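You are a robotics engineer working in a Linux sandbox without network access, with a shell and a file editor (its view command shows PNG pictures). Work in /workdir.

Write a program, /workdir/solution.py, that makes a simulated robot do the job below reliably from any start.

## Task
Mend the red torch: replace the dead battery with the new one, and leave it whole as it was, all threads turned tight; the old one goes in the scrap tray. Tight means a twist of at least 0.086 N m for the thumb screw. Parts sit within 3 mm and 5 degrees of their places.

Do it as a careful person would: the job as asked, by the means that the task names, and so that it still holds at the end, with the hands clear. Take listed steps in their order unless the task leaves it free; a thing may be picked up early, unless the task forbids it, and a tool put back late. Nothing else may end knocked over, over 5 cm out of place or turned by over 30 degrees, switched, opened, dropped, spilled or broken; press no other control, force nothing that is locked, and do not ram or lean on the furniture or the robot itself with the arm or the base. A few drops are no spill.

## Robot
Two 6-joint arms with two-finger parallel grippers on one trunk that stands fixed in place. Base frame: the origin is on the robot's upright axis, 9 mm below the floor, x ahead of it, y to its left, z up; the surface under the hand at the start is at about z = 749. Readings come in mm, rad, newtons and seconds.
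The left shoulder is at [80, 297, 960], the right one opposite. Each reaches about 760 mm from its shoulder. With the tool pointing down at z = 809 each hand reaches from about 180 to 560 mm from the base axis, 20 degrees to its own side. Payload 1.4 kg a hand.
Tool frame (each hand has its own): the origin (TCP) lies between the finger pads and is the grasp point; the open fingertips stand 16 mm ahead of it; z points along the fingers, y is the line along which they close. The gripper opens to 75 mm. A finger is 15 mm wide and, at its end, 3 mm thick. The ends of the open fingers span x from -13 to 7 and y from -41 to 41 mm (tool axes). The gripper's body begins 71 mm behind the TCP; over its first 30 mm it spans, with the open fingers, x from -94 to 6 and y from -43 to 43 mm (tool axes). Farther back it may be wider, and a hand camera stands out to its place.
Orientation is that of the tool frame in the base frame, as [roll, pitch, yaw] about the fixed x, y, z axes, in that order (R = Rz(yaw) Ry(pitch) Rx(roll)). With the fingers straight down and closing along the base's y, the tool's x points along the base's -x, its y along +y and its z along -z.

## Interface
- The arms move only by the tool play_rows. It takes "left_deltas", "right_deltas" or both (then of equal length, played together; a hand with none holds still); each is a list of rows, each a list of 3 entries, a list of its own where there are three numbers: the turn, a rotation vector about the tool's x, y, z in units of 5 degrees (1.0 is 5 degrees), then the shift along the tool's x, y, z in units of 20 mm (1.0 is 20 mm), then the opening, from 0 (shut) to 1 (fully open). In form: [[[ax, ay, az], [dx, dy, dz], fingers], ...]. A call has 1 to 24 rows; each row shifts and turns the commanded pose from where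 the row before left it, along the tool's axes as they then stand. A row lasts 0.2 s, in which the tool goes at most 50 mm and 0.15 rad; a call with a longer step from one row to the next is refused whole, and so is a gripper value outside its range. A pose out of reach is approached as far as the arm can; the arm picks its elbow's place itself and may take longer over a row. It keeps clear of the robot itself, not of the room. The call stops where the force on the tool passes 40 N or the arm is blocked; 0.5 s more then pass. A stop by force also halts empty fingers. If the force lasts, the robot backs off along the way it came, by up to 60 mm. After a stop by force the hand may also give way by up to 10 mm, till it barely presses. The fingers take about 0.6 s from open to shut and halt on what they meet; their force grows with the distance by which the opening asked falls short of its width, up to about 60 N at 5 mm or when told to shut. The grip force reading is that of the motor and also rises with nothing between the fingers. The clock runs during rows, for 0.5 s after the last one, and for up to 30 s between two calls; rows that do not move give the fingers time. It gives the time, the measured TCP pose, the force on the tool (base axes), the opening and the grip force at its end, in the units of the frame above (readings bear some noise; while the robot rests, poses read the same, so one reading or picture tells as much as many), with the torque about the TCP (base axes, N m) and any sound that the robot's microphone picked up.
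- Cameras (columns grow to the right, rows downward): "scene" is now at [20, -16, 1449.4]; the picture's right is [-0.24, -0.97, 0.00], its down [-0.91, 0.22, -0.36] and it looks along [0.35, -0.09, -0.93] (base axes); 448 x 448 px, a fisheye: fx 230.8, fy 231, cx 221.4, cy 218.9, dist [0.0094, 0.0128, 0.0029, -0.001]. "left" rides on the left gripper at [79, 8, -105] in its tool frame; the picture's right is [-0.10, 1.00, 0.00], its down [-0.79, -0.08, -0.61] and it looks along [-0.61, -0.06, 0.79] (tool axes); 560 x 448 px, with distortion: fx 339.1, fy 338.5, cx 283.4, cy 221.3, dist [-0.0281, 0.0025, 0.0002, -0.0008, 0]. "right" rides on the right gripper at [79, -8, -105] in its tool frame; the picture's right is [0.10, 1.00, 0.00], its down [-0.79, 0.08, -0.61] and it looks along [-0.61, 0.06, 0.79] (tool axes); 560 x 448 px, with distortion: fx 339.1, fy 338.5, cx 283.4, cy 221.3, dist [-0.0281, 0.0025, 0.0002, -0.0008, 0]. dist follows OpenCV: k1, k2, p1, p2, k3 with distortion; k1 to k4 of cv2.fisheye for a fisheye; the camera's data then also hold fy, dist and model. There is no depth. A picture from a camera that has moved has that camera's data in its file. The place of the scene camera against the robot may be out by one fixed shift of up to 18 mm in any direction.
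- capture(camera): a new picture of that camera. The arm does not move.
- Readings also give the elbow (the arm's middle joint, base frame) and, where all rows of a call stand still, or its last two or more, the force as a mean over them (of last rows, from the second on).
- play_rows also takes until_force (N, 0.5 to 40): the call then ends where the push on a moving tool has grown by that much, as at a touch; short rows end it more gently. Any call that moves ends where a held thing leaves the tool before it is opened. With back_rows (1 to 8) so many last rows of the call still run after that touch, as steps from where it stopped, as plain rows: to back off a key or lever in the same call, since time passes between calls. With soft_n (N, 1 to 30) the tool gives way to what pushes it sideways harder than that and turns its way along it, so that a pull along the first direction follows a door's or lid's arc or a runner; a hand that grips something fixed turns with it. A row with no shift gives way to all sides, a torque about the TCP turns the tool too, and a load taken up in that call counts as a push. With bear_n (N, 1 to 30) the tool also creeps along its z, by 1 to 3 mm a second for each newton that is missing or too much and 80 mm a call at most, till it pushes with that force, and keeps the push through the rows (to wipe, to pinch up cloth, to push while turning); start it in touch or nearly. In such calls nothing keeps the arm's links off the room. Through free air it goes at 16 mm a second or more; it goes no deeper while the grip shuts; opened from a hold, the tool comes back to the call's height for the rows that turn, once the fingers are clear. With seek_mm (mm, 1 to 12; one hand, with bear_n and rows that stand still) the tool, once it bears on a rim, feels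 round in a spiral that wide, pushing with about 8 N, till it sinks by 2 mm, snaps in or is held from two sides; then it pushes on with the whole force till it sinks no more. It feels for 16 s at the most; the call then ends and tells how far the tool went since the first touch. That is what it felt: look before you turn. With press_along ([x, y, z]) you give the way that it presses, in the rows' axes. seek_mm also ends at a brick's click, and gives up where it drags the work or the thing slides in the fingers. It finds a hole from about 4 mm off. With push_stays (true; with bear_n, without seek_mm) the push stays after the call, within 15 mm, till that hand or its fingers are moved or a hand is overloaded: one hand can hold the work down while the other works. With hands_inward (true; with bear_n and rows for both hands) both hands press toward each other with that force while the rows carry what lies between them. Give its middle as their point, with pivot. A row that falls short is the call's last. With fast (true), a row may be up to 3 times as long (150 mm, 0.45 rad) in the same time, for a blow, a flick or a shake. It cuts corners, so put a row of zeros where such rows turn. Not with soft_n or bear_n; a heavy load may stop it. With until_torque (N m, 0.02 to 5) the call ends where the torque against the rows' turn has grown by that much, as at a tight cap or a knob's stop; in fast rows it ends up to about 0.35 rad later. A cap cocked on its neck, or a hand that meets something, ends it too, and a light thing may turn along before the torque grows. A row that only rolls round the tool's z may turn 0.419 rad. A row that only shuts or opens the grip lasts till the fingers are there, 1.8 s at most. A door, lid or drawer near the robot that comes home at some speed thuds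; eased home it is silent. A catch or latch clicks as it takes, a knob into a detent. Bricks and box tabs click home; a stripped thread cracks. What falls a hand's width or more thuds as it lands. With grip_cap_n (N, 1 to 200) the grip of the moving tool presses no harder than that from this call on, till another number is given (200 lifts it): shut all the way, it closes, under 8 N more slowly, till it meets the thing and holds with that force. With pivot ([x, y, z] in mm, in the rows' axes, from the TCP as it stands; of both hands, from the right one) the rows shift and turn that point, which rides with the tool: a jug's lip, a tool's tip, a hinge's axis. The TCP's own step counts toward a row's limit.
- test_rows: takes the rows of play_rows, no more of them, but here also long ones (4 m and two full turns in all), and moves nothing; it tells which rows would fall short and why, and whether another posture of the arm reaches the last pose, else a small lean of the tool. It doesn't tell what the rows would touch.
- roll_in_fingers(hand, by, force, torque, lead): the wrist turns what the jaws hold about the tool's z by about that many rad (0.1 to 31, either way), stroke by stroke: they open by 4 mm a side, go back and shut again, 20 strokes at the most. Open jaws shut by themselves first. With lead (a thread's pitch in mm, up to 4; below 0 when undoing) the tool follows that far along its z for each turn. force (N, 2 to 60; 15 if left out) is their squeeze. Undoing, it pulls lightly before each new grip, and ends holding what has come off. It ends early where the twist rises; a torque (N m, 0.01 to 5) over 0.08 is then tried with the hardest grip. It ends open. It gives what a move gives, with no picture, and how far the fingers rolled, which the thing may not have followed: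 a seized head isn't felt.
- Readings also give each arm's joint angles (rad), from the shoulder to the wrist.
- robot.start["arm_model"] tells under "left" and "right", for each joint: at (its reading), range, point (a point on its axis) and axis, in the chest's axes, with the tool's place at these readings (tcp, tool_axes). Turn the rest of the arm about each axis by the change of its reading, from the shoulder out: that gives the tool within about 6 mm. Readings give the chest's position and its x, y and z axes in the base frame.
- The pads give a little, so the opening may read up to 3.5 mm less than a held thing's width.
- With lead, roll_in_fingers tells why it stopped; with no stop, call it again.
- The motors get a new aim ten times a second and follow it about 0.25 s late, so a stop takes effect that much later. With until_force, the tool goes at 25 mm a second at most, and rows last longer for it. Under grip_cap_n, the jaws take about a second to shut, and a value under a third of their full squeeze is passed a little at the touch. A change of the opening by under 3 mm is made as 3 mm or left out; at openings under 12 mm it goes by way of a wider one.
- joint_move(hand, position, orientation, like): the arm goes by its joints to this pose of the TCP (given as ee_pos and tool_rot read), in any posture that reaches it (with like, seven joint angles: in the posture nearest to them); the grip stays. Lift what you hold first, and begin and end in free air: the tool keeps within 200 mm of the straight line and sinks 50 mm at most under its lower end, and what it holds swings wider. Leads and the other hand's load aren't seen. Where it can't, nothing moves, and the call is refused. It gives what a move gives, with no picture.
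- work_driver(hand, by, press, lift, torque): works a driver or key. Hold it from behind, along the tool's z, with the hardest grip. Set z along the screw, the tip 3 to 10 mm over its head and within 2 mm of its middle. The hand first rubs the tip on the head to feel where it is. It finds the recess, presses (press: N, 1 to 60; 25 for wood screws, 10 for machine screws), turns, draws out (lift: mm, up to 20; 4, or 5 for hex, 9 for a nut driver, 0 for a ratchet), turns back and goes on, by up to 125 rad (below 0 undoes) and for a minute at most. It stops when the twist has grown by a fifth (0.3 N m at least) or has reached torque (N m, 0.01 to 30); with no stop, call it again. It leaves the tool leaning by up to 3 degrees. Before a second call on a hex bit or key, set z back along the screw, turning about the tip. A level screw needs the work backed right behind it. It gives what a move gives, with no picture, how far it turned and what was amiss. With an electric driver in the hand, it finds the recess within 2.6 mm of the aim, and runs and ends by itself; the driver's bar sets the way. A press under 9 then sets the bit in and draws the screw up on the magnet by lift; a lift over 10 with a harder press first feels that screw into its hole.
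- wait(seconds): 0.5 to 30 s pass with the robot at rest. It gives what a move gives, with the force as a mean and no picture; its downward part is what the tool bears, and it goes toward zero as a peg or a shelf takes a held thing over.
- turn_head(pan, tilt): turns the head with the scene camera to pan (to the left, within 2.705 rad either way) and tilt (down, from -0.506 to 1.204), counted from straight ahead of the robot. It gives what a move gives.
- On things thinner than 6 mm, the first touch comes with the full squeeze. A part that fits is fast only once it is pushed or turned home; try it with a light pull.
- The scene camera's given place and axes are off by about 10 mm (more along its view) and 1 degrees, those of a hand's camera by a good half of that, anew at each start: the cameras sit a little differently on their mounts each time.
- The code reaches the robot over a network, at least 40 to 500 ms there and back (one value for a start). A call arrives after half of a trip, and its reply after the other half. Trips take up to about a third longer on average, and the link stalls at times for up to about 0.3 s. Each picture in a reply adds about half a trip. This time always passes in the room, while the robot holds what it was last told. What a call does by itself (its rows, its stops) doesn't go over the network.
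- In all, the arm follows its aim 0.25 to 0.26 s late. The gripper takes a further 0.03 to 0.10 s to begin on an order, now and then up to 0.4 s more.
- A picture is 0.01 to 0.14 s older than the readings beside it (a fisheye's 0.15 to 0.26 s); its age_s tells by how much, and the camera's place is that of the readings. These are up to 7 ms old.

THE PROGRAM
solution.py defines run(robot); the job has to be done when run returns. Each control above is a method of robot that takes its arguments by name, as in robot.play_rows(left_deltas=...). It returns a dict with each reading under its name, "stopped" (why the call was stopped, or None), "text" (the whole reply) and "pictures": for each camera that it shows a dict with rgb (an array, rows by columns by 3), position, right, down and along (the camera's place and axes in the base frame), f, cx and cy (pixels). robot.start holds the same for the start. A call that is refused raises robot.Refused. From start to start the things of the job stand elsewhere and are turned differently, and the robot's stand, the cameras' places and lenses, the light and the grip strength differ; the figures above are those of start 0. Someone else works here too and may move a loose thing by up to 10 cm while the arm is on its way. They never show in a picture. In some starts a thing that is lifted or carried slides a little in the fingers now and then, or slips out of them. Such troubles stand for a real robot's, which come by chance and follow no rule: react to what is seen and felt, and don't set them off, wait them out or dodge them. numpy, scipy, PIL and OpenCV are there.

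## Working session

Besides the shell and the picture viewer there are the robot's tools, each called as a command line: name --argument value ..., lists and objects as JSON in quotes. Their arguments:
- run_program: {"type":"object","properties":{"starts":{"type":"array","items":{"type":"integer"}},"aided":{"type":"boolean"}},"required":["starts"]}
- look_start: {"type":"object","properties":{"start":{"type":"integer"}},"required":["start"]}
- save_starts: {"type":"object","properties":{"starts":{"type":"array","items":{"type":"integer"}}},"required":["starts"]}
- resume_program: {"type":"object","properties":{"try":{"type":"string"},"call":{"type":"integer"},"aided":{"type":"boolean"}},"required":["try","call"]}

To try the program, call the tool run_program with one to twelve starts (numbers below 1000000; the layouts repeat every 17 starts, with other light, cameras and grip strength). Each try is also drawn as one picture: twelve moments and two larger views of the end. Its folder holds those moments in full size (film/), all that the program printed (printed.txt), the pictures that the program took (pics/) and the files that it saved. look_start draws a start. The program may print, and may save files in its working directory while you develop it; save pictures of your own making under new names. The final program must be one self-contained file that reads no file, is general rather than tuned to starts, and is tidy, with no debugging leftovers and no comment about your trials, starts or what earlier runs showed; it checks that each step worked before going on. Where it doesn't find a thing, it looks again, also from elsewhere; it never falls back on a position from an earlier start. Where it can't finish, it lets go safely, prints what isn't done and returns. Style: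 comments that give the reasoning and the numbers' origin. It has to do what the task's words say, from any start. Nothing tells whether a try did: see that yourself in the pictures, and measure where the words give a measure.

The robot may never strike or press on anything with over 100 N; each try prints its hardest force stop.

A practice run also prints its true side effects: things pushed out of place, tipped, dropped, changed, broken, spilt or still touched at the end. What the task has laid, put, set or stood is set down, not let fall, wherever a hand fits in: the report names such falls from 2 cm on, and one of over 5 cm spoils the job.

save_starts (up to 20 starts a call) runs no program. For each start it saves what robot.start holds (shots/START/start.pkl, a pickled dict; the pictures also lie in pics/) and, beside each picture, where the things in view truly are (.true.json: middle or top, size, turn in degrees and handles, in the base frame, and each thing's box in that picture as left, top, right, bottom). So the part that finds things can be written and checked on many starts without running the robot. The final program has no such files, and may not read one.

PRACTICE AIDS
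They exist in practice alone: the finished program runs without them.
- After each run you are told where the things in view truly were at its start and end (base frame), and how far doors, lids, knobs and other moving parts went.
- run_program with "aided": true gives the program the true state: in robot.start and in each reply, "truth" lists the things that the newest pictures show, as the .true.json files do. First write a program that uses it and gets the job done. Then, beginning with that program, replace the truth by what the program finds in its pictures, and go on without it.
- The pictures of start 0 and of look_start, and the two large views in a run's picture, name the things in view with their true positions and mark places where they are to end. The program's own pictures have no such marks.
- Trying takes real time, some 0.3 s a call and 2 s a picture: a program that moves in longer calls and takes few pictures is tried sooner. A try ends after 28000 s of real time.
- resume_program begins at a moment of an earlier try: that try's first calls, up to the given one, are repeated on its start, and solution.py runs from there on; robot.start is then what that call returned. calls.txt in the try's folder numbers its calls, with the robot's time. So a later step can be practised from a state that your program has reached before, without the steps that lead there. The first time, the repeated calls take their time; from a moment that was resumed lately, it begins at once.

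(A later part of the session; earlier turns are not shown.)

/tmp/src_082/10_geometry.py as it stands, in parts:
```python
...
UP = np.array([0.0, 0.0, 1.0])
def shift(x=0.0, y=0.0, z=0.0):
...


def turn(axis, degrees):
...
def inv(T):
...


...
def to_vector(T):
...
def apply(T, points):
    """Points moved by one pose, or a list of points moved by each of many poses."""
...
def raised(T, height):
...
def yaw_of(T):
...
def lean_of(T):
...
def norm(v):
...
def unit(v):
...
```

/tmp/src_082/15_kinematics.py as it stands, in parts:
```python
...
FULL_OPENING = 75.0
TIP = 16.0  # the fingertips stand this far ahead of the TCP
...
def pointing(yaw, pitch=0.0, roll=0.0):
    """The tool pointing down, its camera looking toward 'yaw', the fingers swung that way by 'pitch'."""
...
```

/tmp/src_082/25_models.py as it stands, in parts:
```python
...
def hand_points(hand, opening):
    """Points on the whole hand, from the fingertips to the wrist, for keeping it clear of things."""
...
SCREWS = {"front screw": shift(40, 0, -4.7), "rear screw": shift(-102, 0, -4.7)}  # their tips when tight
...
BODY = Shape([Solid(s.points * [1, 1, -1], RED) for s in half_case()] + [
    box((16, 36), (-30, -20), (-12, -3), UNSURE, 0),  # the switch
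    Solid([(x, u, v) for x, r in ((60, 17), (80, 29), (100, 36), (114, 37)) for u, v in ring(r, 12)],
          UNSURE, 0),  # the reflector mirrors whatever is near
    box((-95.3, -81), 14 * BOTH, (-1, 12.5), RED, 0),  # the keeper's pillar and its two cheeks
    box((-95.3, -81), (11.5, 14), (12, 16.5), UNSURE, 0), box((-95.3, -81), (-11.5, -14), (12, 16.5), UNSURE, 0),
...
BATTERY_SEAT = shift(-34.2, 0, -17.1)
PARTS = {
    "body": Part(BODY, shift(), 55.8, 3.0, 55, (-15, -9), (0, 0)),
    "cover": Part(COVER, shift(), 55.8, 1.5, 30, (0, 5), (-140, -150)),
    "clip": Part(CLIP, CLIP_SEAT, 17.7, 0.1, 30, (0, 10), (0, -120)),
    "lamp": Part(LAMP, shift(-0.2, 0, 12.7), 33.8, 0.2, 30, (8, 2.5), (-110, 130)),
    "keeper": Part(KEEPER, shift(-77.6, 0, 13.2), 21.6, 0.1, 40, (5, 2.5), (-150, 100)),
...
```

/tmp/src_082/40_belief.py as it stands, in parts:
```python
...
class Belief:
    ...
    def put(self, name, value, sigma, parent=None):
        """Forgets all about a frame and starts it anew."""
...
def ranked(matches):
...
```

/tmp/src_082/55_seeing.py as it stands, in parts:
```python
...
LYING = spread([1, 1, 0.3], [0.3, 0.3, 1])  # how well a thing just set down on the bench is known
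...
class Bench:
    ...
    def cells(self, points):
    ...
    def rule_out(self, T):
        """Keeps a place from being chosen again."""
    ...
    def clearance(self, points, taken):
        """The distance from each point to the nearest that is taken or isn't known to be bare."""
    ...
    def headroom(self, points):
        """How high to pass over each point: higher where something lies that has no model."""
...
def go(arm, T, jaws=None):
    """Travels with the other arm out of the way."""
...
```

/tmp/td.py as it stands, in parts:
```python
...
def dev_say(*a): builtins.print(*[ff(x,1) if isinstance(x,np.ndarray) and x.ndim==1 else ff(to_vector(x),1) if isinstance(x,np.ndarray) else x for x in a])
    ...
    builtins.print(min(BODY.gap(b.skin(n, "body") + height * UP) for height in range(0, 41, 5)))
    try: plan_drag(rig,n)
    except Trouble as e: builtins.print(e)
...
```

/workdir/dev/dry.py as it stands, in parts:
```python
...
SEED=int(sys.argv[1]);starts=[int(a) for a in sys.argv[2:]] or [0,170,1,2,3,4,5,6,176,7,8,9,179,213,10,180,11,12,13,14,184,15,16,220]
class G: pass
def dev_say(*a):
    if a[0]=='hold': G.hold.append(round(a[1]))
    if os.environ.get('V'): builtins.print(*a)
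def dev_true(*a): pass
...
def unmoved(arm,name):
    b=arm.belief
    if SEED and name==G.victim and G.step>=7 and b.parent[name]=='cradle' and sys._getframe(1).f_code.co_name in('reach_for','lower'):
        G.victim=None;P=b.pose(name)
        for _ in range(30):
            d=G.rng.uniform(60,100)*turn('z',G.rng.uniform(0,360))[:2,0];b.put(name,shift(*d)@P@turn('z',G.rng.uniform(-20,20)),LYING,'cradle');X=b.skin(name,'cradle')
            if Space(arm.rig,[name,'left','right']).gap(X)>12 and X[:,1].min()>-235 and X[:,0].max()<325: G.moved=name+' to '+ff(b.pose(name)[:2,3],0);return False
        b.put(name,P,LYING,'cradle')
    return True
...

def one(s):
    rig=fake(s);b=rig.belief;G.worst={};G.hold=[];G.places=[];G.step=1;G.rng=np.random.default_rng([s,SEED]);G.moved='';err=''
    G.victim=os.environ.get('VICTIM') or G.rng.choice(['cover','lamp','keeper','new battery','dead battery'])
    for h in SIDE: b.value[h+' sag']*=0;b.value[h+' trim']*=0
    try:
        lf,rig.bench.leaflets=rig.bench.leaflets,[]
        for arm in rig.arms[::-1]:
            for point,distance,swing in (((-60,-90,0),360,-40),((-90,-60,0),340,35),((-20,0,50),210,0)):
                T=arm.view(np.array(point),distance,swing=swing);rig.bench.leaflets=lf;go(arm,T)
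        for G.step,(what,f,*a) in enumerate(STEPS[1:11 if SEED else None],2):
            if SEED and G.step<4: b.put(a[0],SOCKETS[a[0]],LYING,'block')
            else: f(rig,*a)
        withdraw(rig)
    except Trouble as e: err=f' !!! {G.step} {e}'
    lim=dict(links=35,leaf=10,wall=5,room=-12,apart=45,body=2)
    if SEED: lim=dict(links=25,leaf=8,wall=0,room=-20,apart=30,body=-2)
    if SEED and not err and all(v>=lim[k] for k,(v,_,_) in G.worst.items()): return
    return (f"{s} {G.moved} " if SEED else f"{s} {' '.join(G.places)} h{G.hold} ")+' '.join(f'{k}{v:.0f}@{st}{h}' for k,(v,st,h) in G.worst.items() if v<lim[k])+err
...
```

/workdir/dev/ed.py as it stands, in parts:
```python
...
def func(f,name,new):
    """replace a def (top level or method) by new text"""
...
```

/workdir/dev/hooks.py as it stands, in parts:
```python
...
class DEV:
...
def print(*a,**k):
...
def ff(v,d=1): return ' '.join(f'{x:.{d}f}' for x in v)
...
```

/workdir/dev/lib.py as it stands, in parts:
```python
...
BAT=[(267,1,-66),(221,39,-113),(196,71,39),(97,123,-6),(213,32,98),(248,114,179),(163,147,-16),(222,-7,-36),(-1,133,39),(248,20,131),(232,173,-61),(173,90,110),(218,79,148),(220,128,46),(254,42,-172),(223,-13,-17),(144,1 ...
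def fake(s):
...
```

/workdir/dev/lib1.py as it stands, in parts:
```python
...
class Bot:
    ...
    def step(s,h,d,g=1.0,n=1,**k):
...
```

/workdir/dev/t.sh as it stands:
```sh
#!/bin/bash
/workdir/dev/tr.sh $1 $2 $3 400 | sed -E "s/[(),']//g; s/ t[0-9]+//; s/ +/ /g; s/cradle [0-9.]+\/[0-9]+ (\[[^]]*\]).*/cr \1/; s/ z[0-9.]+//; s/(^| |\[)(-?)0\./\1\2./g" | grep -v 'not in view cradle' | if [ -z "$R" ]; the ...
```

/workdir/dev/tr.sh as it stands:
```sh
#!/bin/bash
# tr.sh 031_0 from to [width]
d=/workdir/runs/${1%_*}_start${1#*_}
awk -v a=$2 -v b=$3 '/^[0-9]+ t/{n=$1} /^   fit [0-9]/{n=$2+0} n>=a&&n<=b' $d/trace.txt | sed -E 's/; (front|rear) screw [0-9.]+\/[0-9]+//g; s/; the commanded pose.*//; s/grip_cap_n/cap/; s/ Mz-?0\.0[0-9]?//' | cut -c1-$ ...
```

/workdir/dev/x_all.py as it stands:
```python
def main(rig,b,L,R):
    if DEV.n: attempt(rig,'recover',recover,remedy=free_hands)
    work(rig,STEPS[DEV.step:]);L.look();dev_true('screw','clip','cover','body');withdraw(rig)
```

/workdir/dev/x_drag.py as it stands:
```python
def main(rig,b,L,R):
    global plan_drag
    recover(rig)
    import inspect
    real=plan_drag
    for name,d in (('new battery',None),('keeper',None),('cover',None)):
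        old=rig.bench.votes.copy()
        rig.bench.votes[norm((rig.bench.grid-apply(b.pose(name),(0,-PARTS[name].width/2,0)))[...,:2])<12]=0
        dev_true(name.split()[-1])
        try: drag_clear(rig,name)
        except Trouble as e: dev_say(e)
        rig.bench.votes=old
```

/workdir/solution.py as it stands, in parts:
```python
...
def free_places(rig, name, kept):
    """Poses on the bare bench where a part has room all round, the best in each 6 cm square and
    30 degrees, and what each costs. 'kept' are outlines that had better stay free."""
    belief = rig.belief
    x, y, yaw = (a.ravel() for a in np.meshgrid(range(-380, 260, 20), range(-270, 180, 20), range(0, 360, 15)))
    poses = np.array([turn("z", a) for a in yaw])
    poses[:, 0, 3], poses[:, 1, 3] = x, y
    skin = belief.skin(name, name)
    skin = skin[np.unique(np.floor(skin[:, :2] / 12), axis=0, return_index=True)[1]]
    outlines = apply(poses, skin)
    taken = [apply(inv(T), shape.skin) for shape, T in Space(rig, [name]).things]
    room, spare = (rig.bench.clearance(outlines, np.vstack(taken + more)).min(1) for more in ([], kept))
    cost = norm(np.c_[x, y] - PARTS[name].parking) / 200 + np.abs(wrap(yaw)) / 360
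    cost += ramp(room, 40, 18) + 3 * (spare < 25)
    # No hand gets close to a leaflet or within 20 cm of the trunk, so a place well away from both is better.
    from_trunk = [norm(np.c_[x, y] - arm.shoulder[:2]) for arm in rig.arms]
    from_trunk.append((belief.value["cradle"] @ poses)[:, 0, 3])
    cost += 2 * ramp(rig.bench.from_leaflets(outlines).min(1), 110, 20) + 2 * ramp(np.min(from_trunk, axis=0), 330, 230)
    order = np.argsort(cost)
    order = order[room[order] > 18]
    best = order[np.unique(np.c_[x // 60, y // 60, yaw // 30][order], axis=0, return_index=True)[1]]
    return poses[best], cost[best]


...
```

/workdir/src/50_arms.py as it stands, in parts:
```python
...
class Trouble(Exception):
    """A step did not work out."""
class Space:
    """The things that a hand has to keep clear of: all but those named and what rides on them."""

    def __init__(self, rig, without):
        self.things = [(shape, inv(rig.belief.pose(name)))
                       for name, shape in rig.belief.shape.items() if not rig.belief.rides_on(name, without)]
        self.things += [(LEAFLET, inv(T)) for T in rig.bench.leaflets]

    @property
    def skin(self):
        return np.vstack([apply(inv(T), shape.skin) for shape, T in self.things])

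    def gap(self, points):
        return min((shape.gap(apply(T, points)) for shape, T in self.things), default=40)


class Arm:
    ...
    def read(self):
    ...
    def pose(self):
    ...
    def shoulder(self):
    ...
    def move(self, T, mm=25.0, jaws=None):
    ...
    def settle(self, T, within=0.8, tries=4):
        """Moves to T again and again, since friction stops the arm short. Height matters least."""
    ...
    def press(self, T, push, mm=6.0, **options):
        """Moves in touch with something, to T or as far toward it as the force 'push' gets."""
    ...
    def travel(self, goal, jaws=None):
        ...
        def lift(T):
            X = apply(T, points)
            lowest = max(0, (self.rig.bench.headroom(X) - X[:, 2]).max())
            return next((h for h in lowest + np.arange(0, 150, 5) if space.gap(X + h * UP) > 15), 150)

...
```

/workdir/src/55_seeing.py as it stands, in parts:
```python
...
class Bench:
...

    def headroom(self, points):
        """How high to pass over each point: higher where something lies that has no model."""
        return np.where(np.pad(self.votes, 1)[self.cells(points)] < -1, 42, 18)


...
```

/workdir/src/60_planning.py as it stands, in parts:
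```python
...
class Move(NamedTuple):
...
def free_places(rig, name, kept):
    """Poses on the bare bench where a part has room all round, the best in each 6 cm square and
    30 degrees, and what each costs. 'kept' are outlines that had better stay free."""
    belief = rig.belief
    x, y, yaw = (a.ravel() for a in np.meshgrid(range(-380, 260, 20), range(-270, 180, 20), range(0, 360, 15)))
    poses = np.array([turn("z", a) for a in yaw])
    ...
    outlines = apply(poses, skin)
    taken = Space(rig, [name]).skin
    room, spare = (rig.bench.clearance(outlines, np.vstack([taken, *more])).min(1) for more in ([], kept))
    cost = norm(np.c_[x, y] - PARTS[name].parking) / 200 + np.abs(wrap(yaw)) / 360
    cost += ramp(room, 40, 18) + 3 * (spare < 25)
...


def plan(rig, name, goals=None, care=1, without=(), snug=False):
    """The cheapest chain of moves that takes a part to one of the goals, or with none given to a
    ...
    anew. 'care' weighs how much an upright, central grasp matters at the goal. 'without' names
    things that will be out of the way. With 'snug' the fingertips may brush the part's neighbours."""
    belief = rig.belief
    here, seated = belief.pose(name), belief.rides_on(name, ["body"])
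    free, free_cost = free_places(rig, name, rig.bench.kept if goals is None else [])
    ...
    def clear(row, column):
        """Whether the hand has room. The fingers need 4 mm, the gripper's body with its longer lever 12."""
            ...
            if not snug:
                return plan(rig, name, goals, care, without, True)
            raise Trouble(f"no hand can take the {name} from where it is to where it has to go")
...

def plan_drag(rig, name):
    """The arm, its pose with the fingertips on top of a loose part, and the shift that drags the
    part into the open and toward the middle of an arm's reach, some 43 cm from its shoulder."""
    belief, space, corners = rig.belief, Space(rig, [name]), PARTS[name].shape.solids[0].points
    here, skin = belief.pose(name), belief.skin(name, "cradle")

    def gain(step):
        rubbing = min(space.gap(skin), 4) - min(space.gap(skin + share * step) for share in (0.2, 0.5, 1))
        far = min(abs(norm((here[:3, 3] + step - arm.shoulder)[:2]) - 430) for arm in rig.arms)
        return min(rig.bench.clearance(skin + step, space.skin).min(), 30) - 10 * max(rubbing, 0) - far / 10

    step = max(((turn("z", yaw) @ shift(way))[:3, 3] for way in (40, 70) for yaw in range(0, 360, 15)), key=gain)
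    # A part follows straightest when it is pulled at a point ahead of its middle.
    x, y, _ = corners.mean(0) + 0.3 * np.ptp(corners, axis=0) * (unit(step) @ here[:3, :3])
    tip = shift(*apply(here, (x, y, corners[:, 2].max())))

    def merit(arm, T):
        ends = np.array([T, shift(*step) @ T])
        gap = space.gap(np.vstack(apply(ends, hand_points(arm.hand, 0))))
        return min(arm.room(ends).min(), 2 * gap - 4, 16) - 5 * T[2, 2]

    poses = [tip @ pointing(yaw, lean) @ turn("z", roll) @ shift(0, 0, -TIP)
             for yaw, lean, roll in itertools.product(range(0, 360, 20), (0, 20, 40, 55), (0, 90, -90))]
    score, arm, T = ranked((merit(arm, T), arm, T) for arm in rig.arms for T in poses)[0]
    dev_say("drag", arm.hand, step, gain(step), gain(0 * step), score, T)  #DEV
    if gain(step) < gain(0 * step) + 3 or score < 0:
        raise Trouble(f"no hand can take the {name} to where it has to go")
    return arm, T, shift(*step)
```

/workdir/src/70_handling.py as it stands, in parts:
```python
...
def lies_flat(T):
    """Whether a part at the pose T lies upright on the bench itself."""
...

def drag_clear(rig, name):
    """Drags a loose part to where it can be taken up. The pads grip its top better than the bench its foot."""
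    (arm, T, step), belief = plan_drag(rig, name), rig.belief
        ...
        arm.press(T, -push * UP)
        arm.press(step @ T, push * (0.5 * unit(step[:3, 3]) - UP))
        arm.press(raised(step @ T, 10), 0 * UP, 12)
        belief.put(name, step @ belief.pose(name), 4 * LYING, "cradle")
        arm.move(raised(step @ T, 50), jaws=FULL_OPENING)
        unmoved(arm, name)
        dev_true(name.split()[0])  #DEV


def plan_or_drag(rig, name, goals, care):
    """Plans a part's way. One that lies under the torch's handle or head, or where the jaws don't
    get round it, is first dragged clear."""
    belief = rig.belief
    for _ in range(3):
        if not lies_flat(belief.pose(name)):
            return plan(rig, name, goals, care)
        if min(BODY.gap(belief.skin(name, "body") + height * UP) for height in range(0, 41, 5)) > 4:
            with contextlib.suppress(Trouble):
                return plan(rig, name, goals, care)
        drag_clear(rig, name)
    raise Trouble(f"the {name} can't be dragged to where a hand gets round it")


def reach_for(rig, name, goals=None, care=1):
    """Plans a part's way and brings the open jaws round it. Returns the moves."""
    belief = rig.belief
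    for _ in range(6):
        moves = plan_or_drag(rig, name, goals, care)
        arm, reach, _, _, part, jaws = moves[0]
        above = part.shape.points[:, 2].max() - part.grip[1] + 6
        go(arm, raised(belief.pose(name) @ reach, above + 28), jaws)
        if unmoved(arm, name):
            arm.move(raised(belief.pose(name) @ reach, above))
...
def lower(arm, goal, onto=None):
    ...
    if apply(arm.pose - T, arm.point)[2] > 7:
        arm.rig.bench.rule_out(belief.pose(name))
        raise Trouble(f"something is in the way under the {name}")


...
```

```bash
cd /workdir && PYTHONPATH=. python3 - <<'EOF'
from dev.ed import *
sub('60','''    # A part follows straightest when it is pulled at a point ahead of its middle.
    x, y, _ = corners.mean(0) + 0.3 * np.ptp(corners, axis=0) * (unit(step) @ here[:3, :3])
    tip = shift(*apply(here, (x, y, corners[:, 2].max())))
''','''    # A part follows straightest when pulled near its leading edge, but nearer than its height it may tip.
    size = np.ptp(corners, axis=0)
    x, y, _ = corners.mean(0) + np.maximum(size / 2 - size[2], 0) * (unit(step) @ here[:3, :3])
    tip = shift(*apply(here, (x, y, size[2])))
''')
sub('70','''push * (0.5 * unit(step[:3, 3]) - UP))''','''push * (0.3 * unit(step[:3, 3]) - UP))''')
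EOF
python3 dev/build.py dev/x_drag.py 082_522:253; cat /tmp/dry_out.txt | cut -c1-200 | head -30
```

```text
0 cL-32,11 lL-10,13 kL-2,-9 nR4,-17 h[15, 15] 
170 cL-30,17 lL-10,13 kL-6,-9 nR4,-15 h[15, 15] 
1 cL-2,-15 lL-4,15 kL-12,9 nR-20,-1 h[15, 15] 
2 cL-18,-7 lL-30,17 kL-8,-9 dL4,-15 nR-2,-17 h[15, 15] 
3 cL-2,-15 lL-10,15 kL-20,3 h[15, 15] 
4 cL-22,-7 lL-8,-11 kL-24,17 dL4,-15 nR2,-13 h[15, 15] 
5 cL4,-15 lL-30,17 kL-18,3 nL22,-17 h[15, 15] 
6 cL-4,-15 lL-10,15 kL-30,11 dL-18,-1 nL-18,-1 h[15, 15] 
176 cL-2,-15 lL-10,15 kL0,15 h[15, 15] 
7 cL0,-13 lL-12,13 kL-20,3 h[15, 15] 
8 cL8,-15 lL-12,15 kL10,11 dL18,-7 h[15, 15] 
9 cL-34,13 lL-6,13 kL-6,-9 nR4,-13 h[15, 15] leaf2@11l/travel
179 cL-34,13 lL-20,1 kL-14,-9 dL2,-13 nR4,-15 h[15, 15] leaf10@14l/grip
213 cL-34,13 lL-8,-11 kL-20,3 dL4,-15 nR4,-15 h[15, 15] 
10 cL-18,-9 lL-32,5 kL-18,3 dL2,-13 nR2,-11 h[15, 15] 
180 cL0,-13 lL16,9 kL-12,11 nL22,-1 h[15, 15] 
11 cL-16,-9 lL-10,15 kL-4,-9 nR4,-15 h[15, 15] 
12 cL-20,-7 lL-10,15 kL-8,-9 dL4,-15 nL2,-15 h[15, 15] 
13 cL-4,-15 lL-10,15 kL-24,17 nL-18,-1 h[15, 15] 
14 cL-4,-15 lL-22,1 kL-22,17 nL-34,13 h[15, 15] 
184 cL-30,17 lL-4,-11 kL-22,17 nL6,-13 h[15, 15] leaf6@4l/travel room-16@5l/travel
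15 cL-22,-9 lL-6,-17 kL-30,17 dL4,-15 nR-2,-9 h[15, 15] 
16 cL-2,-15 lL-10,13 kL0,13 h[15, 15] leaf7@8l/reach_fo
220 cL-2,-15 lL-28,3 kL-34,9 nR-20,-5 h[15, 15] apart44@7l/travel
```

resume_program --try "runs/082_start522" --call 253 --aided true

```text
start 522: the program ran to its end; ended at 430 s after 24 calls; force stops 0; side effects: none; picture: runs/085_start522/film.png
truly, at the start (base frame, mm): new battery middle [619.0, 25.0, 748.0], turned 102.0 degrees; case cover middle [422.0, 137.0, 792.0], turned -46.0 degrees; grip clip middle [431.0, 196.0, 776.0], turned -46.0 degrees; thumb screw middle [340.0, 200.0, 791.0], turned -46.0 degrees; thumb screw middle [439.0, 98.0, 791.0], turned -46.0 degrees; scrap tray top [458.0, -101.0, 737.0], turned -46.0 degrees; torch body middle [422.0, 137.0, 770.0], turned -46.0 degrees; scrap tray middle [458.0, -101.0, 745.0], turned -46.0 degrees; leaflet middle [728.0, 277.0, 866.0], turned -45.0 degrees; brown mailer right lid wing middle [142.0, 526.0, 734.0], turned to 0.0 degrees (shut 90.0, open 0.0)
truly, at the end (base frame, mm): new battery middle [567.0, -7.0, 748.0], turned 102.0 degrees; side lamp middle [449.0, 304.0, 737.0], turned -45.0 degrees; case cover middle [396.0, 495.0, 752.0], turned -1.0 degrees; battery keeper middle [235.0, 75.0, 738.0], turned -71.0 degrees; grip clip middle [337.0, 543.0, 744.0], turned -1.0 degrees; thumb screw middle [315.0, 361.0, 759.0], turned -77.0 degrees; thumb screw middle [353.0, 325.0, 759.0], turned -109.0 degrees; dead battery middle [457.0, -100.0, 752.0], turned -46.0 degrees; scrap tray top [458.0, -101.0, 737.0], turned -46.0 degrees; brown mailer right lid wing middle [142.0, 526.0, 734.0], turned to 0.0 degrees (shut 90.0, open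 0.0); scrap tray middle [458.0, -101.0, 745.0], turned -46.0 degrees; brown mailer tuck flap middle [132.0, 649.0, 734.0], turned to -0.0 degrees (shut 90.0, open 0.0); leaflet middle [258.0, 792.0, 866.0], turned -46.0 degrees; brown mailer lid middle [76.0, 595.0, 734.0], turned to -0.0 degrees (shut 90.0, open 0.0); torch body middle [422.0, 137.0, 770.0], turned -46.0 degrees; leaflet middle [728.0, 277.0, 866.0], turned -45.0 degrees
truly, parts that move: brown mailer right lid wing turns from 90 (shut) to 0 (open) degrees: 0 at the start, 0 to 0 on the way, 0 at the end; brown mailer tuck flap turns from 90 (shut) to 0 (open) degrees: -0 at the start, -0 to -0 on the way, -0 at the end; brown mailer lid turns from 90 (shut) to 0 (open) degrees: -0 at the start, -0 to -0 on the way, -0 at the end; brown mailer back wall turns from 90 (shut) to 0 (open) degrees: -0 at the start, -0 to -0 on the way, -0 at the end; brown mailer left lid wing turns from 90 (shut) to 0 (open) degrees: 0 at the start, 0 to 0 on the way, 0 at the end
```

```bash
cd /workdir && dev/t.sh 085_522 257 400 160 | grep -v "fit .* cr" | head -70
```

```text
257 Rjoint_move tip[255.8 -352.3 224.0] push[-.1 -.1 .4] o75.0 g0 
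 > slid -.33
 true new battery 217.4 78.4 15.0 yaw 148 tilt 0 0 30
 true battery keeper -17.9 -91.9 5.0 yaw -16 tilt 0 0 10
 true dead battery 194.8 -125.0 19.0 yaw 0 tilt 0 4 34
 > drag left -18.1 -67.6 .0 -4.81 -19.16 19.83 217.7 68.7 40.7 86.5 123.5 45.0
258 L14 tip[227.5 73.4 61.0] push[-.2 -.4 .6] o1.1 g0 
 fit 259l .93 new battery .93/179 [1.7 -.7 -.0 -.0 .0 -.1]
260 L3 tip[228.2 73.1 35.5] push[.5 .2 -.2] o1.1 g0 
261 L1 tip[228.1 72.5 35.3] push[.1 .2 -.0] o1.1 g0 
262 L6 tip[223.8 68.8 26.9] push[1.5 1.3 -9.8] o0.6 g0 
263 L13 tip[209.1 5.3 27.2] push[-.8 -2.5 -8.1] o0.3 g0 
264 L3 tip[208.7 9.8 39.1] push[-1.1 -1.0 .7] o1.1 g0 
265 L2 tip[208.8 4.0 77.3] push[-.5 -.1 .3] o75.0 g0 
 fit 266l .88 new battery .88/182 [-2.1 -6.7 2.0 .2 .2 -.8]
 true new battery 204.3 18.8 15.0 yaw 148 tilt 0 0 30
 true battery keeper -17.9 -91.9 5.0 yaw -16 tilt 0 0 10
 > drag left 60.6 -35.0 .0 29.68 -3.86 21.0 -11.1 -93.6 28.4 .0 180.0 .0
267 L1 tip[208.2 5.0 91.5] push[-.6 -.2 .3] o75.0 g0 
268 L12 tip[-9.8 -94.5 49.5] push[.2 .1 -1.2] o0.0 g21 
 fit 269l .00 NO keeper .00/112 [-.0 .0 .0 .0 .0 .0]
 spot keeper .90 [-60 -135 1 -22 l1]
 fit 269l .86 keeper .86/130 [.2 -.1 .5 -.1 .1 .1]
 true case cover -309.1 178.1 19.0 yaw 45 tilt 0 0 39
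 > drag left 35.0 60.6 .0 4.63 -12.1 21.0 -285.1 183.2 44.9 .0 180.0 .0
270 L17 tip[-287.0 183.9 65.7] push[.3 .1 -1.0] o0.0 g21 
 fit 271l .98 cover .98/341 [.5 .1 -.3 -.1 .0 .4]
272 L3 tip[-285.1 182.5 35.2] push[.0 .0 -.3] o0.0 g22 
273 L5 tip[-284.3 180.0 27.0] push[-.3 .4 -5.3] o0.0 g21 
274 L12 tip[-248.1 245.9 26.7] push[.6 1.4 -5.0] o0.0 g22 
275 L2 tip[-250.6 242.8 38.4] push[.1 -.0 .2] o0.0 g22 
276 L2 tip[-250.9 243.2 78.4] push[.0 -.1 .3] o74.5 g0 
 fit 277l .96 cover .96/316 [3.7 4.9 -.1 .0 .1 -.5]
 true case cover -275.6 244.5 19.0 yaw 45 tilt 0 0 39
== SNAP 277 end 28 s
```

```bash
cd /workdir && sed -i "s/gap(X)>12 and/gap(X)>float(os.environ.get('GAP',12)) and/" dev/dry.py && cat >> /tmp/patch.txt <<'EOF'
EOF
python3 - <<'EOF'
s=open('/workdir/dev/dry.py').read()
if '_dc=' not in s:
    s=s.replace("def one(s):","_dc=drag_clear\ndef drag_clear(rig,name): G.moved+=' DRAG';G.dragged=True;_dc(rig,name);G.moved+='>'+ff(rig.belief.pose(name)[:2,3],0)\ndef one(s):\n    G.dragged=False",1)
    s=s.replace("if SEED and not err and all","if SEED and not err and not G.dragged and all")
    open('/workdir/dev/dry.py','w').write(s)
EOF
(for s in 1 2 3; do echo seed $s; GAP=3 OMP_NUM_THREADS=1 python3 dev/dry.py $s; done;  echo lamp; VICTIM=lamp GAP=3 OMP_NUM_THREADS=1 python3 dev/dry.py 4; echo battery; VICTIM="new battery" GAP=3 OMP_NUM_THREADS=1 python3 dev/dry.py 5; OMP_NUM_THREADS=1 python3 dev/dry.py 0 > /tmp/dry_new.txt; diff /tmp/dry_out.txt /tmp/dry_new.txt) > /tmp/dry_seeds.txt 2>&1; cat /tmp/dry_seeds.txt | cut -c1-220
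```

```text
Still running in the background as job /tmp/bash_jobs.1000/5f9da1cc1fed (pid 19125).
```

```bash
cat /tmp/dry_seeds.txt | cut -c1-220
```

```text
seed 1
2 lamp to -274 261 leaf8@10l/reach_fo
9 lamp to 9 100 leaf2@11l/travel
180 cover to -94 -163 DRAG  !!! 11 no hand can take the cover to where it has to go
184 lamp to 19 -94 leaf6@4l/travel
15 new battery to 168 44 DRAG  !!! 8 no hand can take the new battery to where it has to go
16 keeper to -33 183 leaf7@8l/reach_fo
seed 2
9 cover to -289 81 leaf3@4l/travel
12 new battery to 254 130 DRAG>219 69 
184 cover to -354 124 DRAG>-319 185 leaf1@11l/travel
16 lamp to -160 165 leaf7@8l/reach_fo
seed 3
8 keeper to 35 68 DRAG>85 118 leaf6@9l/drag_cle
9  leaf2@11l/travel
12 new battery to 214 146 DRAG>147 164 
184 lamp to -95 -191 DRAG leaf6@4l/travel !!! 10 no hand can take the lamp to where it has to go
15 new battery to 255 40 DRAG>205 90 
lamp
170 lamp to -158 166 leaf6@10l/reach_fo
1 lamp to 5 89 DRAG>-30 149 
5 lamp to -231 185 DRAG>-298 167 
176 lamp to -90 61 DRAG>-125 122 
7 lamp to -28 91 DRAG>-8 126 
9 lamp to 16 85 DRAG>-34 134 leaf2@11l/travel
11 lamp to -114 68 DRAG>-79 128 
184 lamp to -8 -164 leaf6@4l/travel
16 lamp to -146 178 leaf7@10l/reach_fo
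battery
2 new battery to 258 68 DRAG>223 8 
8 new battery to 74 166 leaf7@8l/reach_fo
9 new battery to 159 27 leaf2@11l/travel
179 new battery to 273 107 DRAG  !!! 8 no hand can take the new battery to where it has to go
180 new battery to 253 230 DRAG  !!! 8 no hand can take the new battery to where it has to go
12 new battery to 251 162 DRAG  !!! 8 no hand can take the new battery to where it has to go
184 new battery to 224 98 leaf6@4l/travel
```

```bash
cd /workdir && (V=1 GAP=3 OMP_NUM_THREADS=1 python3 dev/dry.py 1 180 15 184;V=1 GAP=3 OMP_NUM_THREADS=1 python3 dev/dry.py 3 184; V=1 VICTIM="new battery" GAP=3 OMP_NUM_THREADS=1 python3 dev/dry.py 5 179 180 12) 2>&1 | grep -a "^drag\|!!!" | cut -c1-150
cat > /tmp/sh.py <<'EOF'
exec(open('/workdir/dev/lib.py').read())
for s in (180,15,184,179,12):
    rig=fake(s);builtins.print(s,[ff(a.shoulder,0) for a in rig.arms],round(yaw_of(rig.left.base)),[ff(to_vector(T)[[0,1,5]],0) for T in rig.bench.leaflets],BAT[s%17])
EOF
python3 /tmp/sh.py
```

```text
180 cover to -94 -163 DRAG  !!! 11 no hand can take the cover to where it has to go
15 new battery to 168 44 DRAG  !!! 8 no hand can take the new battery to where it has to go
drag right [49.5 49.5  0. ] -9.431472208342655 -22.790776885945093 -3.9513151712279653 [[ -0.87   0.29   0.41 159.2 ]
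184 lamp to -95 -191 DRAG leaf6@4l/travel !!! 10 no hand can take the lamp to where it has to go
drag left [-18.12  67.61   0.  ] 29.64942317062157 22.67272495630732 -2.4322679466380253 [[  -0.64    0.44   -0.63  -87.92]
179 new battery to 273 107 DRAG  !!! 8 no hand can take the new battery to where it has to go
180 new battery to 253 230 DRAG  !!! 8 no hand can take the new battery to where it has to go
12 new battery to 251 162 DRAG  !!! 8 no hand can take the new battery to where it has to go
drag left [-60.62  35.     0.  ] -2.378945132870527 -35.75518930454024 -40.065189355653864 [[  0.64  -0.44   0.63 261.7 ]
drag left [-49.5 -49.5   0. ] -17.08827761559801 -23.821434988298485 -2.1997359465851973 [[ -0.29  -0.87   0.41 244.08]
drag left [-34.64  20.     0.  ] -22.312414788965384 -33.700925638221086 -26.72919476258996 [[  0.64  -0.44   0.63 236.48]
180 ['-326 -104 223', '52 -570 223'] 39 ['-80 174 -6'] (232, 173, -61)
15 ['-494 -83 225', '-116 -549 225'] 39 ['110 144 9', '-540 210 24'] (223, -13, -17)
184 ['-374 -80 229', '28 -526 229'] 42 ['100 180 15', '-580 270 0'] (254, 42, -172)
179 ['-416 -274 211', '50 -651 211'] 51 ['0 210 12'] (248, 20, 131)
12 ['-468 -132 220', '-37 -549 220'] 46 ['100 234 0', '-580 264 0'] (218, 79, 148)
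```

```bash
cd /workdir && PYTHONPATH=. python3 - <<'EOF'
from dev.ed import *
func('60','plan_drag','''
def plan_drag(rig, name):
    """The arm, its pose with the fingertips on top of a loose part, and the shift that drags the
    part into the open and toward the middle of an arm's reach, some 43 cm from its shoulder."""
    belief, space, corners = rig.belief, Space(rig, [name]), PARTS[name].shape.solids[0].points
    here, skin, size = belief.pose(name), belief.skin(name, "cradle"), np.ptp(corners, axis=0)
    postures = np.array([pointing(yaw, lean) @ turn("z", roll) @ shift(0, 0, -TIP)
                         for yaw, lean, roll in itertools.product(range(0, 360, 15), (0, 20, 40, 55, 65), (0, 90, -90))])

    def gain(step):
        rubbing = min(space.gap(skin), 4) - min(space.gap(skin + share * step) for share in (0.2, 0.5, 1))
        far = min(abs(norm((here[:3, 3] + step - arm.shoulder)[:2]) - 430) for arm in rig.arms)
        return min(rig.bench.clearance(skin + step, space.skin).min(), 30) - 10 * max(rubbing, 0) - (far / 30) ** 2

    def ways(step):
        # A part follows straightest when pulled near its leading edge, but nearer than its height it may tip.
        x, y, _ = corners.mean(0) + np.maximum(size / 2 - size[2], 0) * (unit(step) @ here[:3, :3])
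        poses = shift(*apply(here, (x, y, size[2]))) @ postures
        for arm in rig.arms:
            # As a last resort, this may use up the margin that the limits have.
            for T, room in zip(poses, np.minimum(arm.room(poses), arm.room(shift(*step) @ poses)) + 14):
                X = apply(T, hand_points(arm.hand, 0))
                if room > 0 and X[:, 2].min() > 4 and space.gap(np.vstack([X, X + step])) > 3:
                    yield min(room, 30) + min(space.gap(X), 10) - lean_of(T @ turn("x", 180)) / 10, arm, T

    steps = [(turn("z", yaw) @ shift(way))[:3, 3] for way in (40, 70) for yaw in range(0, 360, 15)]
    for gained, step in ranked((gain(step) - gain(0 * step), step) for step in steps):
        for score, arm, T in ranked(ways(step) if gained > 3 else []):
            dev_say("drag", arm.hand, step, gained, score, to_vector(T))  #DEV
            return arm, T, shift(*step)
    raise Trouble(f"no hand can take the {name} to where it has to go")
''')
sub('60','for score, arm, T in ranked(ways(step) if gained > 3 else []):\n            dev_say("drag", arm.hand, step, gained, score, to_vector(T))','for _, arm, T in ranked(ways(step) if gained > 3 else []):\n            dev_say("drag", arm.hand, step, gained, _, to_vector(T))')
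sub('60','yield min(room, 30) + min(space.gap(X), 10) - lean_of(T @ turn("x", 180)) / 10, arm, T','yield min(room, 30) + min(space.gap(X), 10) - 8 * T[2, 2], arm, T')
EOF
sed -i "s/if os.environ.get('V'): builtins.print(\*a)/if os.environ.get('V'): builtins.print(*a,flush=True)/" dev/dry.py
python3 /tmp/td.py; (V=1 GAP=3 OMP_NUM_THREADS=1 python3 dev/dry.py 1 180 15;V=1 GAP=3 OMP_NUM_THREADS=1 python3 dev/dry.py 3 184 12 15 8; V=1 VICTIM="new battery" GAP=3 OMP_NUM_THREADS=1 python3 dev/dry.py 5 179 180 12 2) 2>&1 | grep -a "^drag\|DRAG" | cut -c1-150
```

```text
-3.4225163892673436
drag left -18.1 67.6 0.0 31.112729605934913 48.0 -34.1 90.4 24.2 0.0 180.0 0.0
0.2947862148284912
-3.4230979923396134
drag left 0.0 70.0 0.0 32.00269981771432 40.3743034286359 -31.4 76.1 23.2 -22.8 173.3 -30.5
0.2845582962036133
-8.486331799956595
drag left 18.1 67.6 0.0 20.03089282846212 47.51754096628727 89.5 54.9 23.2 -101.2 131.9 -23.3
0.24944519996643066
-7.122426820091601
drag left -18.1 -67.6 0.0 31.178149277433768 47.51754096628727 79.8 -53.5 23.2 116.4 116.4 20.5
0.41632771492004395
15.052097012493228
drag left 18.1 -67.6 0.0 35.536095546327594 48.0 -25.3 -68.5 24.2 0.0 180.0 0.0
0.4087669849395752
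drag right [ -0. -70.   0.] 25.67169839209967 46.12835554495182 [164.44  34.72  40.76  21.47 163.09  59.36]
drag left [67.61 18.12  0.  ] 19.99994435746779 35.61151710628763 [ -72.4  -159.73   37.96  -59.83 -144.45   52.58]
180 cover to -94 -163 DRAG>-26 -145 
15 new battery to 168 44 DRAG>168 -26 DRAG  !!! 8 no hand can take the new battery to where it has to go
drag left [-67.61  18.12   0.  ] 53.90221107107668 37.53858125210514 [197.22 144.11  35.26  77.05 100.41  63.97]
drag left [-18.12  67.61   0.  ] 5.951783939180505 20.23280038444235 [ -90.69 -175.18   18.46  -59.83 -144.45   52.58]
184 lamp to -95 -191 DRAG>-113 -123 leaf6@4l/travel
12 new battery to 214 146 DRAG>147 164 body-5@8l/drag_cle
drag right [-35.   -60.62   0.  ] 35.93657549153743 44.58861149080837 [235.94  32.85  37.68  55.06 132.92  69.19]
15 new battery to 255 40 DRAG>220 -21 
drag left [49.5 49.5  0. ] 24.967794631080515 47.51754096628727 [ 33.44  79.01  22.24  61.68 148.9  -10.88]
8 keeper to 35 68 DRAG>85 118 
drag left [-49.5 -49.5   0. ] 30.605725892664793 20.933094154827806 [247.25 220.46  37.68 -79.52 103.63  41.39]
179 new battery to 273 107 DRAG  !!! 8 no hand can take the new battery to where it has to go
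180 new battery to 253 230 DRAG>203 180 leaf6@8l/drag_cle
drag right [-18.12 -67.61   0.  ] 46.63746587731299 20.09401765569377 [ 253.58  145.64   35.26 -114.24   15.04   -9.58]
drag right [-35.   -60.62   0.  ] 38.60960642806515 44.58861149080837 [235.91  49.74  37.68  55.06 132.92  69.19]
12 new battery to 251 162 DRAG>232 94 
2 new battery to 258 68 DRAG>223 8 
```

```bash
cd /workdir && PYTHONPATH=. python3 - <<'EOF'
from dev.ed import *
sub('70','''        arm.move(raised(step @ T, 50), jaws=FULL_OPENING)
''','''        arm.move(raised(step @ T, 50))
''')
sub('70','''        drag_clear(rig, name)
''','''        rig.bench.rule_out(belief.pose(name))
        drag_clear(rig, name)
''')
sub('60','''    postures = np.array([pointing(yaw, lean) @ turn("z", roll) @ shift(0, 0, -TIP)
                         for yaw, lean, roll in itertools.product(range(0, 360, 15), (0, 20, 40, 55, 65), (0, 90, -90))])
''','''    postures = np.array([pointing(yaw, lean) @ turn("z", roll) @ shift(0, 0, -TIP)
                         for yaw in range(0, 360, 15) for lean in (0, 20, 40, 55, 62) for roll in (0, 90, -90)])
''')
EOF
(B=1 V=1 GAP=3 OMP_NUM_THREADS=1 python3 dev/dry.py 1 180 15;V=1 GAP=3 OMP_NUM_THREADS=1 python3 dev/dry.py 3 184 12 15 8; V=1 VICTIM="new battery" GAP=3 OMP_NUM_THREADS=1 python3 dev/dry.py 5 179 180 12 2; VICTIM=lamp GAP=3 OMP_NUM_THREADS=1 python3 dev/dry.py 4 1 5 176 7 9 11) 2>&1 | grep -a "DRAG" | cut -c1-150
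```

```text
180 cover to -94 -163 DRAG  !!! 11 no hand can take the cover to where it has to go
15 new battery to 168 44 DRAG>168 -26 DRAG  !!! 8 no hand can take the new battery to where it has to go
184 lamp to -95 -191 DRAG>-113 -123 leaf6@4l/travel
12 new battery to 214 146 DRAG>144 146 
15 new battery to 255 40 DRAG>220 -21 
8 keeper to 35 68 DRAG>85 118 
179 new battery to 273 107 DRAG  !!! 8 no hand can take the new battery to where it has to go
180 new battery to 253 230 DRAG>203 180 
12 new battery to 251 162 DRAG>232 94 
2 new battery to 258 68 DRAG>223 8 
1 lamp to 5 89 DRAG>-30 149 
5 lamp to -231 185 DRAG>-301 185 leaf7@10l/reach_fo
176 lamp to -90 61 DRAG>-125 122 
7 lamp to -28 91 DRAG>-63 152 
9 lamp to 16 85 DRAG>-19 145 leaf2@11l/travel
11 lamp to -114 68 DRAG>-114 138 
```

```bash
cd /workdir && cat > /tmp/t15.py <<'EOF'
exec(open('/workdir/dev/lib.py').read())
import time
def dev_say(*a): pass
for s,T0 in ((15,shift(168,44)),(179,shift(273,107))):
  rig=fake(s);b=rig.belief
  for n in ('cover','lamp','keeper','dead battery','clip',*SCREWS): del b.shape[n]
  builtins.print(s,'tray',ff(to_vector(b.pose('tray')),0))
  n='new battery'
  for yaw in (BAT[s%17][2]-15,BAT[s%17][2]+15):
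    for y in range(70,-71,-35):
        row=''
        for x in range(-70,71,35):
            b.put(n,shift(x,y)@T0@turn('z',yaw),LYING,'cradle');t=time.time()
            try: r=len(plan(rig,n,[b.pose('body')@BATTERY_SEAT],8))
            except Trouble: r='-'
            sp=Space(rig,[n]);X=b.skin(n,'cradle')
            row+=f' {r}/{sp.gap(X):3.0f}/{rig.bench.clearance(X,sp.skin).min():2.0f}/{time.time()-t:.0f}s'
        builtins.print(yaw,y,row)
EOF
OMP_NUM_THREADS=1 python3 /tmp/t15.py
```

```text
15 tray 197 -125 0 0 0 0
-32 70  -/-15/ 0/1s -/-10/ 0/1s -/-10/ 0/1s -/ -5/ 0/1s -/  0/ 0/1s
-32 35  2/  6/ 0/0s 2/ 12/ 0/0s 2/ 17/10/0s -/ 22/ 0/1s -/ 27/10/1s
-32 0  2/-12/ 0/2s -/ -3/ 0/2s -/ 12/ 0/1s -/ 39/ 0/1s -/ 40/ 0/1s
-32 -35  -/-15/ 0/3s -/-17/ 0/2s 2/  4/ 0/1s 2/ 39/ 0/1s -/ 40/ 0/1s
-32 -70  2/-18/ 0/1s 2/-19/ 0/1s 2/  4/ 0/1s 2/ 13/ 0/1s 2/ 15/ 0/0s
-2 70  -/ -5/ 0/1s -/ -0/ 0/1s -/  1/ 0/1s -/  5/ 0/1s -/ 10/10/1s
-2 35  2/ 16/ 0/0s 2/ 18/ 0/2s 2/ 21/10/1s 2/ 40/10/1s -/ 40/20/1s
-2 0  2/-10/ 0/3s -/ -9/ 0/3s -/  8/ 0/2s -/ 40/ 0/1s -/ 40/ 0/1s
-2 -35  -/-15/ 0/5s -/-18/ 0/4s 2/  8/ 0/1s 2/ 40/ 0/1s 2/ 40/ 0/1s
-2 -70  2/-20/ 0/3s 2/-19/ 0/1s 2/  8/ 0/1s 2/ 32/ 0/0s 2/ 33/ 0/0s
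179 tray 197 -124 0 0 0 -0
116 70  -/ 15/10/1s -/ 22/22/1s -/ 32/ 0/1s -/ 40/ 0/1s -/ 40/ 0/1s
116 35  -/ 40/40/1s -/ 40/28/1s -/ 40/ 0/1s -/ 40/ 0/1s -/ 40/ 0/1s
116 0  -/ 40/10/1s -/ 40/ 0/1s -/ 40/ 0/1s -/ 40/ 0/1s -/ 40/ 0/1s
116 -35  -/ 40/ 0/1s -/ 40/ 0/1s -/ 40/ 0/1s -/ 40/ 0/1s -/ 40/ 0/1s
116 -70  2/ 40/ 0/0s 2/ 40/ 0/0s 2/ 40/ 0/0s -/ 40/ 0/1s -/ 40/ 0/1s
146 70  -/ 17/20/1s -/ 23/20/1s -/ 30/ 0/1s -/ 40/ 0/1s -/ 40/ 0/1s
146 35  -/ 40/40/1s -/ 40/20/1s -/ 40/ 0/1s -/ 40/ 0/1s -/ 40/ 0/1s
146 0  -/ 40/ 0/1s -/ 40/ 0/1s -/ 40/ 0/1s -/ 40/ 0/1s -/ 40/ 0/1s
146 -35  -/ 40/ 0/1s -/ 40/ 0/1s -/ 40/ 0/1s -/ 40/ 0/1s -/ 40/ 0/1s
146 -70  -/ 39/ 0/1s -/ 40/ 0/1s -/ 40/ 0/1s -/ 40/ 0/1s -/ 40/ 0/1s
```

```bash
cd /workdir && V=1 GAP=3 OMP_NUM_THREADS=1 python3 dev/dry.py 1 15 2>&1 | grep -a "^plan\|^drag\|DRAG" | cut -c1-170 | tail -8;  V=1 OMP_NUM_THREADS=1 python3 dev/dry.py 0 15 2>&1 | grep -a "^plan new" | tail -2| cut -c1-170
```

```text
plan dead battery ('left', (0, 24, 0), (0, 0), 55, '40 -150 45') ('right', (0, 24, 0), '', 43, '197 -125 0')
plan new battery ('right', (0, 36, 0), (30, 10), 15, '20 -130 90') ('left', (0, 0, 0), '', 14, '-34 -0 0')
plan keeper ('left', (0, 0, 0), (0, 0), 28, '-300 170 45')
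plan dead battery ('left', (0, 24, 0), (0, 0), 55, '40 -150 45') ('right', (0, 24, 0), '', 43, '197 -125 0')
plan dead battery ('right', (0, 16, 0), (0, 0), 54, '197 -125 0')
plan new battery ('right', (0, 36, 0), (30, 10), 15, '-20 -90 0') ('left', (0, 0, 0), '', 10, '-33 -0 0')
drag right [ -0. -70.   0.] 25.67169839209967 46.12835554495182 [164.44  34.72  40.76  21.47 163.09  59.36]
15 new battery to 168 44 DRAG>168 -26 DRAG  !!! 8 no hand can take the new battery to where it has to go
plan new battery ('right', (0, 36, 0), (30, 10), 15, '-20 -90 0') ('left', (0, 0, 0), '', 10, '-33 -0 0')
plan new battery ('left', (0, 0, 0), (0, 0), 10, '-33 -0 0')
```

```bash
cd /workdir && PYTHONPATH=. python3 - <<'EOF'
from dev.ed import *
func('60','plan_drag','''
def drags(rig, name):
    """Ways to drag a loose part into the open and toward the middle of an arm's reach, some 43 cm
    from its shoulder, the best first: the arm, its pose with the fingertips on the part, the shift."""
    belief, space, corners = rig.belief, Space(rig, [name]), PARTS[name].shape.solids[0].points
    here, skin, size = belief.pose(name), belief.skin(name, "cradle"), np.ptp(corners, axis=0)
    postures = np.array([pointing(yaw, lean) @ turn("z", roll) @ shift(0, 0, -TIP)
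                         for yaw in range(0, 360, 15) for lean in (0, 20, 40, 55, 62) for roll in (0, 90, -90)])

    def gain(step):
        rubbing = min(space.gap(skin), 4) - min(space.gap(skin + share * step) for share in (0.2, 0.5, 1))
        far = min(abs(norm((here[:3, 3] + step - arm.shoulder)[:2]) - 430) for arm in rig.arms)
        room = min(space.gap(skin + step), space.gap(skin + step + 25 * UP))  # the torch's handle overhangs the bench
        return room - 10 * max(rubbing, 0) - 200 * rig.bench.cluttered(skin + step).mean() - (far / 30) ** 2

    def ways(step):
        # A part follows straightest when pulled near its leading edge, but nearer than its height it may tip.
        x, y, _ = corners.mean(0) + np.maximum(size / 2 - size[2], 0) * (unit(step) @ here[:3, :3])
        poses = shift(*apply(here, (x, y, size[2]))) @ postures
        for arm in rig.arms:
            # As a last resort, this may use up the margin that the limits have.
            for T, room in zip(poses, np.minimum(arm.room(poses), arm.room(shift(*step) @ poses)) + 14):
                X = apply(T, hand_points(arm.hand, 0))
                if room > 0 and X[:, 2].min() > 4 and space.gap(np.vstack([X, X + step])) > 3:
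                    yield min(room, 30) + min(space.gap(X), 10) - 8 * T[2, 2], (arm, T, shift(*step))

    steps = [(turn("z", yaw) @ shift(way))[:3, 3] for way in (40, 70) for yaw in range(0, 360, 15)]
    for gained, step in ranked((gain(step) - gain(0 * step), step) for step in steps):
        if gained > -15:
            yield from (way for _, way in ranked(ways(step))[:1])
''')
sub('60','''    taken = Space(rig, [name]).skin
    room, spare = (rig.bench.clearance(outlines, np.vstack([taken, *more])).min(1) for more in ([], kept))
''','''    taken = [apply(inv(T), shape.skin) for shape, T in Space(rig, [name]).things]
    room, spare = (rig.bench.clearance(outlines, np.vstack(taken + more)).min(1) for more in ([], kept))
''')
sub('50','''    @property
    def skin(self):
        return np.vstack([apply(inv(T), shape.skin) for shape, T in self.things])

''','')
sub('55','''    def headroom(self, points):
        """How high to pass over each point: higher where something lies that has no model."""
        return np.where(np.pad(self.votes, 1)[self.cells(points)] < -1, 42, 18)
''','''    def cluttered(self, points):
        """Whether each point has been seen to be over something that has no model, or off the bench."""
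        return np.pad(self.votes, 1)[self.cells(points)] < -1
''')
sub('50','(self.rig.bench.headroom(X) - X[:, 2])','(np.where(self.rig.bench.cluttered(X), 42, 18) - X[:, 2])')
sub('60','def plan(rig, name, goals=None, care=1, without=(), snug=False):','def plan(rig, name, goals=None, care=1, without=(), moved=np.eye(4), snug=False):')
sub('60','''    things that will be out of the way. With 'snug' the fingertips may brush the part's neighbours."""
    belief = rig.belief
    here, seated = belief.pose(name),''','''    things that will be out of the way, and 'moved' is how the part will have been dragged by then.
    With 'snug' the fingertips may brush the part's neighbours."""
    belief = rig.belief
    here, seated = moved @ belief.pose(name),''')
sub('60','plan(rig, name, goals, care, without, True)','plan(rig, name, goals, care, without, moved, True)')
func('70','drag_clear','''
def drag(name, arm, T, step):
    """Drags a loose part with the fingertips, which grip its top better than the bench does its foot."""
    belief, push = arm.belief, 3 + 2 * PARTS[name].weight
    dev_say("drag", arm.hand, step[:2, 3], to_vector(T))  #DEV
    go(arm, raised(T, 35), 0)
    if unmoved(arm, name):
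        arm.settle(raised(T, 6), 1)
        arm.press(T, -push * UP)
        arm.press(step @ T, push * (0.3 * unit(step[:3, 3]) - UP))
        arm.press(raised(step @ T, 10), 0 * UP, 12)
        belief.put(name, step @ belief.pose(name), 4 * LYING, "cradle")
        arm.move(raised(step @ T, 50))
        unmoved(arm, name)
        dev_true(name.split()[0])  #DEV
''')
func('70','plan_or_drag','''
def plan_or_drag(rig, name, goals, care):
    """Plans a part's way. One that has got under the torch's handle or head, or to where the jaws
    don't get round it, is first dragged clear."""
    belief = rig.belief

    def plan_after(step):
        X = apply(inv(belief.pose("body")) @ step, belief.skin(name, "cradle"))
        with contextlib.suppress(Trouble):
            if min(BODY.gap(X + height * UP) for height in range(0, 41, 5)) > 4:
                return plan(rig, name, goals, care, moved=step)
        return []

    for _ in range(4):
        moves = plan_after(shift()) if lies_flat(belief.pose(name)) else plan(rig, name, goals, care)
        if moves:
            return moves
        ways = list(itertools.islice(drags(rig, name), 12))
        if not ways:
            break
        drag(name, *next((way for way in ways if plan_after(way[2])), ways[0]))
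    raise Trouble(f"no hand can take the {name} from where it lies to where it has to go")
''')
s=open('/workdir/dev/dry.py').read()
import re
s=re.sub(r"_dc=drag_clear\n.*\n","_dc=drag\ndef drag(name,arm,*a): G.moved+=' DRAG';G.dragged=True;_dc(name,arm,*a);G.moved+='>'+ff(arm.belief.pose(name)[:2,3],0)\n",s)
open('/workdir/dev/dry.py','w').write(s)
EOF
grep -n "headroom" src/* dev/*.py | cut -c1-100
(GAP=3 OMP_NUM_THREADS=1 python3 dev/dry.py 1 180 15; GAP=3 OMP_NUM_THREADS=1 python3 dev/dry.py 3 184 12 15 8; VICTIM="new battery" GAP=3 OMP_NUM_THREADS=1 python3 dev/dry.py 5 179 180 12 2; VICTIM=lamp GAP=3 OMP_NUM_THREADS=1 python3 dev/dry.py 4 1 5 176 7 9 11) 2>&1  | cut -c1-150
```

```text
180 cover to -94 -163 DRAG>-55 -174 
15 new battery to 168 44 DRAG>203 -17 
184 lamp to -95 -191 DRAG>-113 -123 leaf6@4l/travel
12 new battery to 214 146 DRAG>147 128 
15 new battery to 255 40 DRAG>205 -9 
8 keeper to 35 68 DRAG>17 136 
179 new battery to 273 107  !!! 8 no hand can take the new battery from where it lies to where it has to go
180 new battery to 253 230 DRAG>235 162 
12 new battery to 251 162 DRAG>232 94 
2 new battery to 258 68 DRAG>223 8 
1 lamp to 5 89 DRAG>-45 138 
5 lamp to -231 185 DRAG>-298 167 
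176 lamp to -90 61 DRAG>-72 129 
7 lamp to -28 91 DRAG>-48 126 
9 lamp to 16 85 DRAG>51 145 leaf2@11l/travel
11 lamp to -114 68 DRAG>-96 135 
```

```bash
cd /workdir && python3 dev/build.py final && python3 dev/lint.py; python3 dev/build.py dev/x_all.py
```

```text
unused top {'run'}
undefined set()
unused attr set()
2603 lines
```

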